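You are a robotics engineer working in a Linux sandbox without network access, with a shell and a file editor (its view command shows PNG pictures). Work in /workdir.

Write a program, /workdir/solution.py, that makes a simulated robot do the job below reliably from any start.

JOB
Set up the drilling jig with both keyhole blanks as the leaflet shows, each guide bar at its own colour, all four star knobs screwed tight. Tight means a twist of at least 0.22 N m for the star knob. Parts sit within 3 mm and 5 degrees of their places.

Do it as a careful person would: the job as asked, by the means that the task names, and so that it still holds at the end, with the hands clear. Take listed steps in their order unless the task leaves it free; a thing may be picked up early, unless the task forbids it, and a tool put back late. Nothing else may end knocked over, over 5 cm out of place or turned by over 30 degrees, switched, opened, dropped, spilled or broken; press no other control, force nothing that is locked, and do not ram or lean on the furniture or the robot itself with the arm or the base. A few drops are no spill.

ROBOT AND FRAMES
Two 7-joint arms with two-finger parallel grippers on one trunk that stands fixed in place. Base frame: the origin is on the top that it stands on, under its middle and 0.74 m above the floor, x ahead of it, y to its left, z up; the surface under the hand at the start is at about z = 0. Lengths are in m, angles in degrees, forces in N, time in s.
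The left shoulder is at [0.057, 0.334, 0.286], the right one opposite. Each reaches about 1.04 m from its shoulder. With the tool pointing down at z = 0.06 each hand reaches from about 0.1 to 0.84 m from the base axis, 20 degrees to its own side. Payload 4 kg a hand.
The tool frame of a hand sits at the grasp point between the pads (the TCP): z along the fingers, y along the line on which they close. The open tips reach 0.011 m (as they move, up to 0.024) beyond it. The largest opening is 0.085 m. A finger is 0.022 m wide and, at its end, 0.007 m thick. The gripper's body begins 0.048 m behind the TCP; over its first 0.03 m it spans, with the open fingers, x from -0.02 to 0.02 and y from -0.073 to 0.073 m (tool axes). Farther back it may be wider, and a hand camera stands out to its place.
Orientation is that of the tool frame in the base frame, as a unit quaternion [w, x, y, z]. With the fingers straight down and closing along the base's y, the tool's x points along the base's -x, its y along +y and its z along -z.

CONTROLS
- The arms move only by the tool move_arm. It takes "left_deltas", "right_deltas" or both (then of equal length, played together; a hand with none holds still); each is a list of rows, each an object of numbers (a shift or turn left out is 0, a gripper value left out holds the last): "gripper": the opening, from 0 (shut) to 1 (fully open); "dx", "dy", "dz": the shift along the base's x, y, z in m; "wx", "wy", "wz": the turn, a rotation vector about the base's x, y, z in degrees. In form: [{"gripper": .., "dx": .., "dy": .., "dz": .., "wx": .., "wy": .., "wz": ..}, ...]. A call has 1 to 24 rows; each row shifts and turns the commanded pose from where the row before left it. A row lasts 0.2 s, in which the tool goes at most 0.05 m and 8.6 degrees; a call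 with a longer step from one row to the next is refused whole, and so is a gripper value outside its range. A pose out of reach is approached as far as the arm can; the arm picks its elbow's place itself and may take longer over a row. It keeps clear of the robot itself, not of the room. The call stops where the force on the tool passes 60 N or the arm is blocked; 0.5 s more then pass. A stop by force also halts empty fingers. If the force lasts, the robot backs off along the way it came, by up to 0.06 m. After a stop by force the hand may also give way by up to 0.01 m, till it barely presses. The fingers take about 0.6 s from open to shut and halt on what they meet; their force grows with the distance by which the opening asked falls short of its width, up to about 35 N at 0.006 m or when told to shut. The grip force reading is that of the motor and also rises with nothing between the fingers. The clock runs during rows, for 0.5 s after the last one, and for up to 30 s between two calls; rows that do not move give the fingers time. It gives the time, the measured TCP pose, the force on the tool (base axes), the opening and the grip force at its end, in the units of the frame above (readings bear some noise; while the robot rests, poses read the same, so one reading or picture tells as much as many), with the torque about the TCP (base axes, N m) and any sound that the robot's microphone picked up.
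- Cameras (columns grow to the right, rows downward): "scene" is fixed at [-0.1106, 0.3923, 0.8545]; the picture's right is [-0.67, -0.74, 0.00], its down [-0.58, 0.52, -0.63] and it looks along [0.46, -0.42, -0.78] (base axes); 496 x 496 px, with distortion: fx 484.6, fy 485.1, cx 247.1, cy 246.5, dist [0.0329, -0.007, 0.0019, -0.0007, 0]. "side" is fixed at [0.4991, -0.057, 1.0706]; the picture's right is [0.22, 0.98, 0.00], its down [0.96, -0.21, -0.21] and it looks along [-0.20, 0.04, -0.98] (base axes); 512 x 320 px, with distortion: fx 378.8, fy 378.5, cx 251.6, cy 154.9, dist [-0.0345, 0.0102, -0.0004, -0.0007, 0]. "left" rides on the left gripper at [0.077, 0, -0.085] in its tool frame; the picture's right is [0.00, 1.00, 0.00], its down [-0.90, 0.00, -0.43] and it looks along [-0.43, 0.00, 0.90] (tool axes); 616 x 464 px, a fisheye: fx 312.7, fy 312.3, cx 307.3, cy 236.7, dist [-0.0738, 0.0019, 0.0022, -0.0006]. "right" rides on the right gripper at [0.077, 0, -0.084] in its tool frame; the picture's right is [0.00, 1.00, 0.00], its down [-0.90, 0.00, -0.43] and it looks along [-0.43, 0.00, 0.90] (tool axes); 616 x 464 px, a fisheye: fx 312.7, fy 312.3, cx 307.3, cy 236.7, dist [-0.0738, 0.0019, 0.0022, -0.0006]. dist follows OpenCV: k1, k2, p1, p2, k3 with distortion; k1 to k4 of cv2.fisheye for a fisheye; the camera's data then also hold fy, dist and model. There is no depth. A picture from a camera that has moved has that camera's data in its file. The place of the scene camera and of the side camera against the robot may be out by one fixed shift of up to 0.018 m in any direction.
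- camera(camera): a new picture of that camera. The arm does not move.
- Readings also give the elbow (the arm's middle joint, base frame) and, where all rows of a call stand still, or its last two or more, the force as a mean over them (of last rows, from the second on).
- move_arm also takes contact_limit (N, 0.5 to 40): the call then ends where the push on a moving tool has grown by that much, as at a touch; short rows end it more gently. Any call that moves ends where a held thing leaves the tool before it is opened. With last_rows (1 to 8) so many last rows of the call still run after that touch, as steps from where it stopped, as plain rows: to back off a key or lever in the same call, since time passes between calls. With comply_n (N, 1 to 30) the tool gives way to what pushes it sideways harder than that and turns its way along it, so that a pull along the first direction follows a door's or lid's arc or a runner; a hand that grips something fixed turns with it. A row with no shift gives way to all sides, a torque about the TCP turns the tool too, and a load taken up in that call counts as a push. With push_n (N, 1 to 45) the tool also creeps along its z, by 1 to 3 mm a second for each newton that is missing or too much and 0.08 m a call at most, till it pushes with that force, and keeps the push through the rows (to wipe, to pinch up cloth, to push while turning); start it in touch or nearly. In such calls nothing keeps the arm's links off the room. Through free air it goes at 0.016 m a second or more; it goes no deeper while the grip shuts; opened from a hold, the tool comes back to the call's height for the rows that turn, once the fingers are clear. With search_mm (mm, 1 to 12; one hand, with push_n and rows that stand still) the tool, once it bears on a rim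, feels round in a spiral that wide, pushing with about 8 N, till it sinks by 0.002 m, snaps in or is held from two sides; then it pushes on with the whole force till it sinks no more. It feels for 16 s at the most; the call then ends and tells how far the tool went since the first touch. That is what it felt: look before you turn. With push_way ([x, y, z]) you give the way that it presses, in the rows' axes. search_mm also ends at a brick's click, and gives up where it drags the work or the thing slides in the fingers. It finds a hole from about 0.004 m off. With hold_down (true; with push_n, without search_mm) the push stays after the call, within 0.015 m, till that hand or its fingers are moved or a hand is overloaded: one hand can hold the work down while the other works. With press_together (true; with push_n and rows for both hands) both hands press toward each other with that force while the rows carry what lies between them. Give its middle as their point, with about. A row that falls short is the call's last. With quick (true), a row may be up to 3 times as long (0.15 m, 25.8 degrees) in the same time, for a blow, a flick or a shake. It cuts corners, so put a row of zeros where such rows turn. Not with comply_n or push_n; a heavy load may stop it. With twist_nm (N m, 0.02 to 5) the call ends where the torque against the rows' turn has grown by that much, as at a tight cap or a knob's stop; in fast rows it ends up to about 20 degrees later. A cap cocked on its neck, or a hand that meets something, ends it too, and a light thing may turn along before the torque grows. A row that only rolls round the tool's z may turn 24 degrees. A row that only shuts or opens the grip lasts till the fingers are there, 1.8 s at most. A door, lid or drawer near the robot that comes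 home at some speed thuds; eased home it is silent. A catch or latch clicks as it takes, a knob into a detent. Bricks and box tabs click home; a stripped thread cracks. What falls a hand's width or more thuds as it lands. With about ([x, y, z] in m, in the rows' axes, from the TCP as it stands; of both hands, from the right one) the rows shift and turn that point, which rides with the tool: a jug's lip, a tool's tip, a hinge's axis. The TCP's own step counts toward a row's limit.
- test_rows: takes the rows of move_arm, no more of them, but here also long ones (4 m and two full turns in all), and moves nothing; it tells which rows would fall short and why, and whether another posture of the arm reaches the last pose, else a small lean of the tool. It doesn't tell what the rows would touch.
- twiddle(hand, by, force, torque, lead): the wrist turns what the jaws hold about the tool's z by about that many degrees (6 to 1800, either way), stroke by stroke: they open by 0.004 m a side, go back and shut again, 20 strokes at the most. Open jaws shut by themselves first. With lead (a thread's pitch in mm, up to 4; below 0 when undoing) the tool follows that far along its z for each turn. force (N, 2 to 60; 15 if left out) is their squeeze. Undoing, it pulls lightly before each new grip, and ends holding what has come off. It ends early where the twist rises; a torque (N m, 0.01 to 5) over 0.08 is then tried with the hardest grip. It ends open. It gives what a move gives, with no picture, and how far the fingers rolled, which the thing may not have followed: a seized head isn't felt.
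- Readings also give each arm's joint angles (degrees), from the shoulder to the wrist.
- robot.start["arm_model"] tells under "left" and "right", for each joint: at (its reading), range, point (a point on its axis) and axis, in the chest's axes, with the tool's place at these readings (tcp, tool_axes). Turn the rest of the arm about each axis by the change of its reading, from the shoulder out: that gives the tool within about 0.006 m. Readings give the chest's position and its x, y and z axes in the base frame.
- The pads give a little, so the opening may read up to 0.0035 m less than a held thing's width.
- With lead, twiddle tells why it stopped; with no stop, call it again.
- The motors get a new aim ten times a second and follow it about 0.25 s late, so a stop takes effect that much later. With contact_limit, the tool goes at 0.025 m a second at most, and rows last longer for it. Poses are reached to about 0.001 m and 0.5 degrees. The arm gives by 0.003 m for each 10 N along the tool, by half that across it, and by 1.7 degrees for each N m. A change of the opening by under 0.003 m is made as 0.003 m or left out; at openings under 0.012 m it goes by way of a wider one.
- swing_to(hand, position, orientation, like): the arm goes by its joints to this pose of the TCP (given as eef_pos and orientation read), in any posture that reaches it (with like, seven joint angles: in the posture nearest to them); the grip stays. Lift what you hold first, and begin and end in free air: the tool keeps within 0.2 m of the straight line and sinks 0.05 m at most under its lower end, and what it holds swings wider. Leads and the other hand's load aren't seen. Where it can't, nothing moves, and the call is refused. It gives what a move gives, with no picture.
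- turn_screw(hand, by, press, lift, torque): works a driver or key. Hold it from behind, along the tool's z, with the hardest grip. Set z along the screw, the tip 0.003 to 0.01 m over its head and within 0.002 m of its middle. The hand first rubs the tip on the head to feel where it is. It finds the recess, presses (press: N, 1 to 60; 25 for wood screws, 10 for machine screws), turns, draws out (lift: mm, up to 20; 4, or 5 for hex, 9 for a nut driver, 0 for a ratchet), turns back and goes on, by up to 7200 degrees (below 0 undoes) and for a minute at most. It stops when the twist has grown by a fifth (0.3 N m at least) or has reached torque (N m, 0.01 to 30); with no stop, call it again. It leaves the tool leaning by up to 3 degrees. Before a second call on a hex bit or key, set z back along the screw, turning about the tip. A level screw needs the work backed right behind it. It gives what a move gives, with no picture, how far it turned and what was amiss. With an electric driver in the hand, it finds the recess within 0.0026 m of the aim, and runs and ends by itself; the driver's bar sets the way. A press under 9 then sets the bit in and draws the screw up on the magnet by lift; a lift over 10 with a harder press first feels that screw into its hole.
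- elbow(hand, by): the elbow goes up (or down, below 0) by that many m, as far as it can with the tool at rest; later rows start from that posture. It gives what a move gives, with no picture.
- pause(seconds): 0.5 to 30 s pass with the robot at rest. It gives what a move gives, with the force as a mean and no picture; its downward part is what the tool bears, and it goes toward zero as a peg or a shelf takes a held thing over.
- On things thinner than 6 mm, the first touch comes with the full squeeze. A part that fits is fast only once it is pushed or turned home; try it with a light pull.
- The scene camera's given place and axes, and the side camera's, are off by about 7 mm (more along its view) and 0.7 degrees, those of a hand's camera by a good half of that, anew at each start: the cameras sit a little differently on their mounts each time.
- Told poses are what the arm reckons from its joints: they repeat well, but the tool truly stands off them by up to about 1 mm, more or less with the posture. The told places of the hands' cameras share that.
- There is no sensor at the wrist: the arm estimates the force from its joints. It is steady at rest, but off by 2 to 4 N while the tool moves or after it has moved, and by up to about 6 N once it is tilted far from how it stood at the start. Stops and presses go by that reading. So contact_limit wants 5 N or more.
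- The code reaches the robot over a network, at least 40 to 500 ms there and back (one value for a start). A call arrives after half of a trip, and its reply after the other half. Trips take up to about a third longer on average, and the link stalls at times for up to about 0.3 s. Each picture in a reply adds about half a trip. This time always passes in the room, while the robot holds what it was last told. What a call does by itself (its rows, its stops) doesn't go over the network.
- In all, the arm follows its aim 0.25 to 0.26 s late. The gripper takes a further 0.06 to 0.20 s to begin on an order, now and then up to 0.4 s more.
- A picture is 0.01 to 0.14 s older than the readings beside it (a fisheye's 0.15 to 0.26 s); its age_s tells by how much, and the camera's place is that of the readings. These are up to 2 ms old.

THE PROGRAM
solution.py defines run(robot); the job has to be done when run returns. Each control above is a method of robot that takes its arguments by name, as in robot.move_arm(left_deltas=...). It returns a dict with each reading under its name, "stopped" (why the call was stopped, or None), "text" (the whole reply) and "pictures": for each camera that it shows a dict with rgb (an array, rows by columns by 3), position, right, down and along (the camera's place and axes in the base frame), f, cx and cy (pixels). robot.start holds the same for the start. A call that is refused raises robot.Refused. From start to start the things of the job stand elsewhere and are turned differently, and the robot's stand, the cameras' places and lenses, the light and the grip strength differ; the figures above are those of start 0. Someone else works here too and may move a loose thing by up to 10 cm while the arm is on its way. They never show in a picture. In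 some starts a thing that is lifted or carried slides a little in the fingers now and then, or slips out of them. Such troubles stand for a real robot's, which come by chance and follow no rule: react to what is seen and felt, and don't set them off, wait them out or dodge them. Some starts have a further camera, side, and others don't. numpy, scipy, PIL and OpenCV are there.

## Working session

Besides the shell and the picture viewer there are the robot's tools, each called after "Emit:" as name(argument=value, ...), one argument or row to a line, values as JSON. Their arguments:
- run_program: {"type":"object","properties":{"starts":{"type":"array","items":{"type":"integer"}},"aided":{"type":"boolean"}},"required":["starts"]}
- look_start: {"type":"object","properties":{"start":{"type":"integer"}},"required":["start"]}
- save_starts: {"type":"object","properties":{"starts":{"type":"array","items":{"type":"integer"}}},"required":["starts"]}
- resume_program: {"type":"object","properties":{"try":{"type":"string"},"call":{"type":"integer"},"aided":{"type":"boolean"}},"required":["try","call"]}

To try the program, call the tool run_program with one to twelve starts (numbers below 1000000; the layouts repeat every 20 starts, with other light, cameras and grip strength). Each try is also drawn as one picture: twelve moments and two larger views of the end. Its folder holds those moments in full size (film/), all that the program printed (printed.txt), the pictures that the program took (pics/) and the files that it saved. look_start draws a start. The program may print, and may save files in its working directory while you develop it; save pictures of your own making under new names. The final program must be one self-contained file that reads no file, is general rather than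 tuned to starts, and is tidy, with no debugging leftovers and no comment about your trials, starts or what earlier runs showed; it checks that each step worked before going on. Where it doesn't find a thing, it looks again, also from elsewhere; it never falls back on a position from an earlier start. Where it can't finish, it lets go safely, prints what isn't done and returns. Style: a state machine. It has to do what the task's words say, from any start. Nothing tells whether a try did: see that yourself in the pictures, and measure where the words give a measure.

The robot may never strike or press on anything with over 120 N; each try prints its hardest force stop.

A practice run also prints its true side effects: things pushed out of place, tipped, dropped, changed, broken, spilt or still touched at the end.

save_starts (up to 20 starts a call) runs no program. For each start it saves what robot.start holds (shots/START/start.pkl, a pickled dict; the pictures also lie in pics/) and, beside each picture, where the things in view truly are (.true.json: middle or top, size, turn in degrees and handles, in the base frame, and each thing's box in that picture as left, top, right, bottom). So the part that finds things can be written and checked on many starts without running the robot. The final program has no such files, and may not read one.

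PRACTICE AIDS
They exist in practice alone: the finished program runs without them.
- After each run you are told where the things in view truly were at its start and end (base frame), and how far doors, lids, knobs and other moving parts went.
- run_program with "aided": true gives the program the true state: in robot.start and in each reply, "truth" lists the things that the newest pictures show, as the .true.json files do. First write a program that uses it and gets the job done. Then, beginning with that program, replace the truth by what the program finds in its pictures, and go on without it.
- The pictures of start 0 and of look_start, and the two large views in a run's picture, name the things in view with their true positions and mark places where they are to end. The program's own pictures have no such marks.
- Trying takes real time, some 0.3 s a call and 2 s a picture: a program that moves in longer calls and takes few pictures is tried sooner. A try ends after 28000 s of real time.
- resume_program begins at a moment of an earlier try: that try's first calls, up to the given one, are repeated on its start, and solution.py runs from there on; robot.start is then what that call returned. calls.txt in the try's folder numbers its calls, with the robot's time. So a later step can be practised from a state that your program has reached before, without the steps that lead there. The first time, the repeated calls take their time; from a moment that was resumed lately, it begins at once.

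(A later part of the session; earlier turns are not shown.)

View /tmp/end.png

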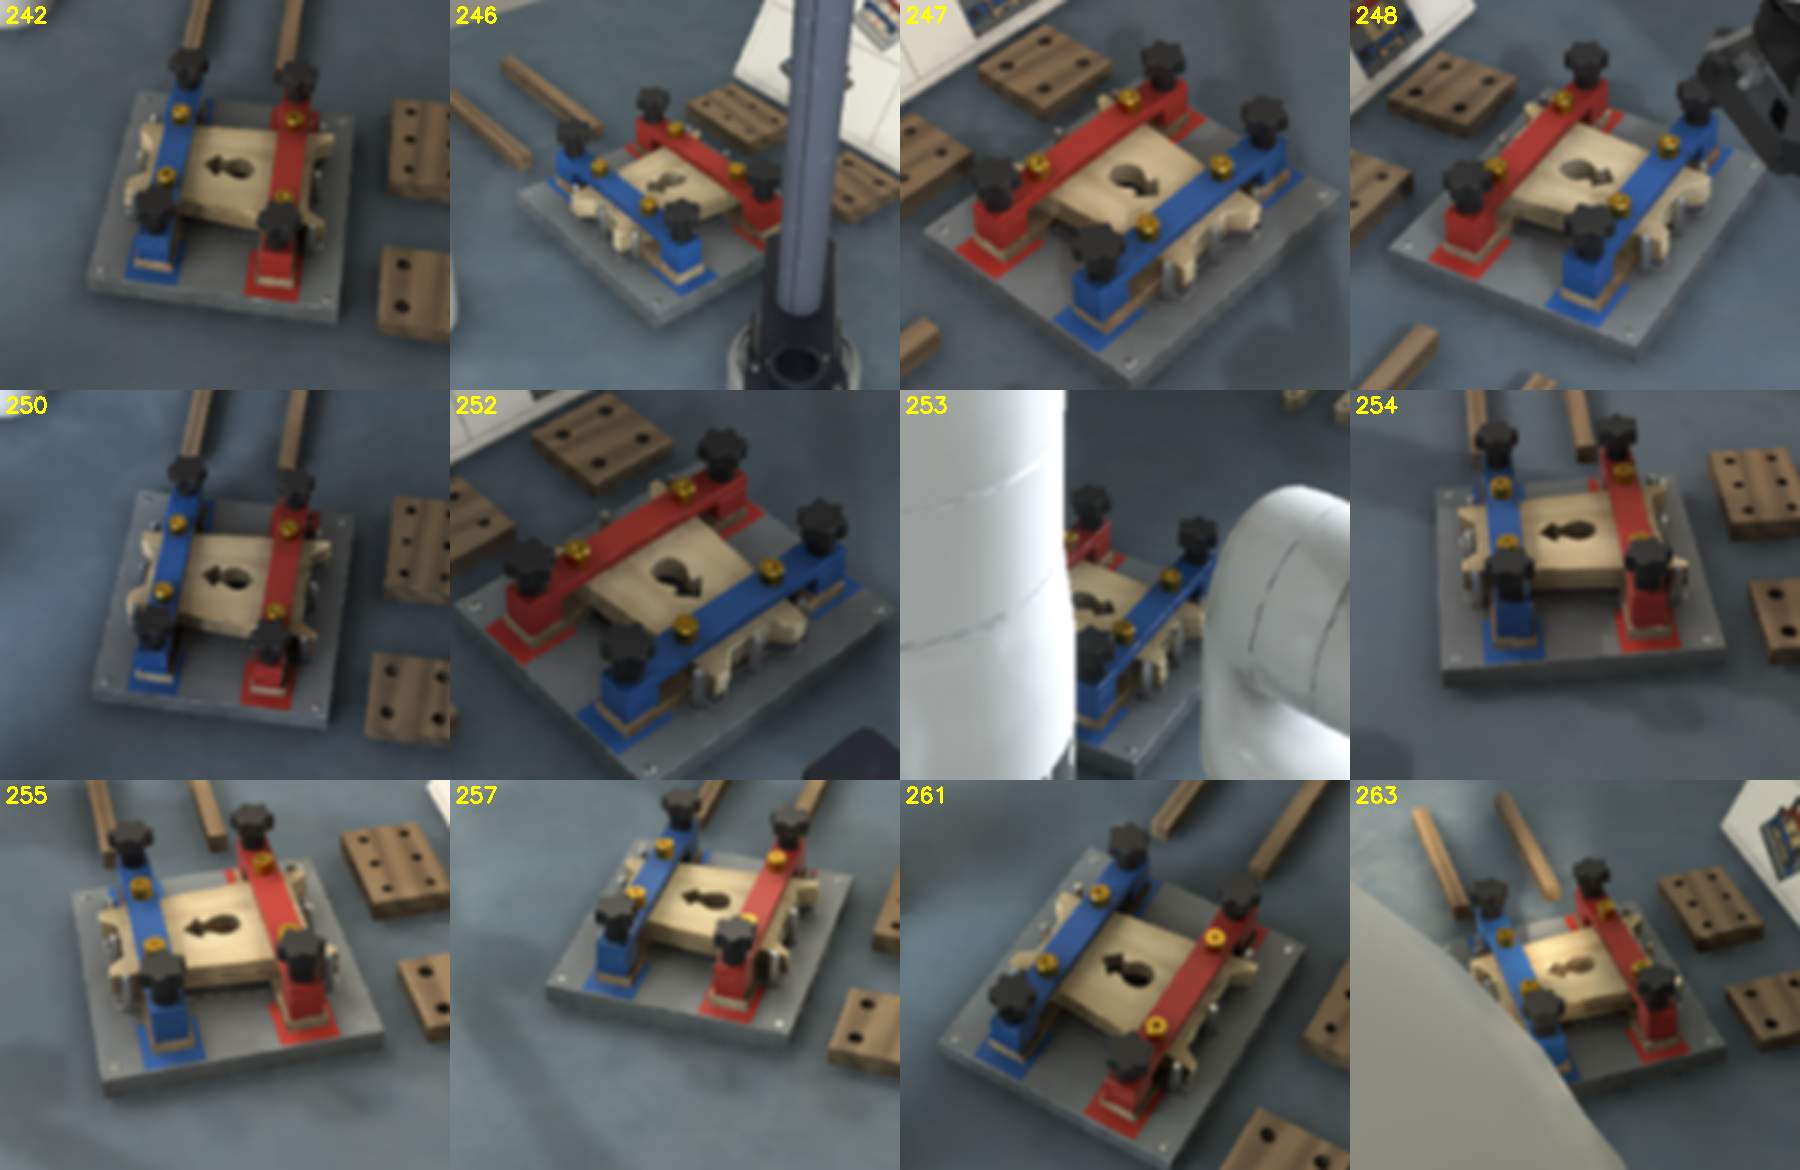

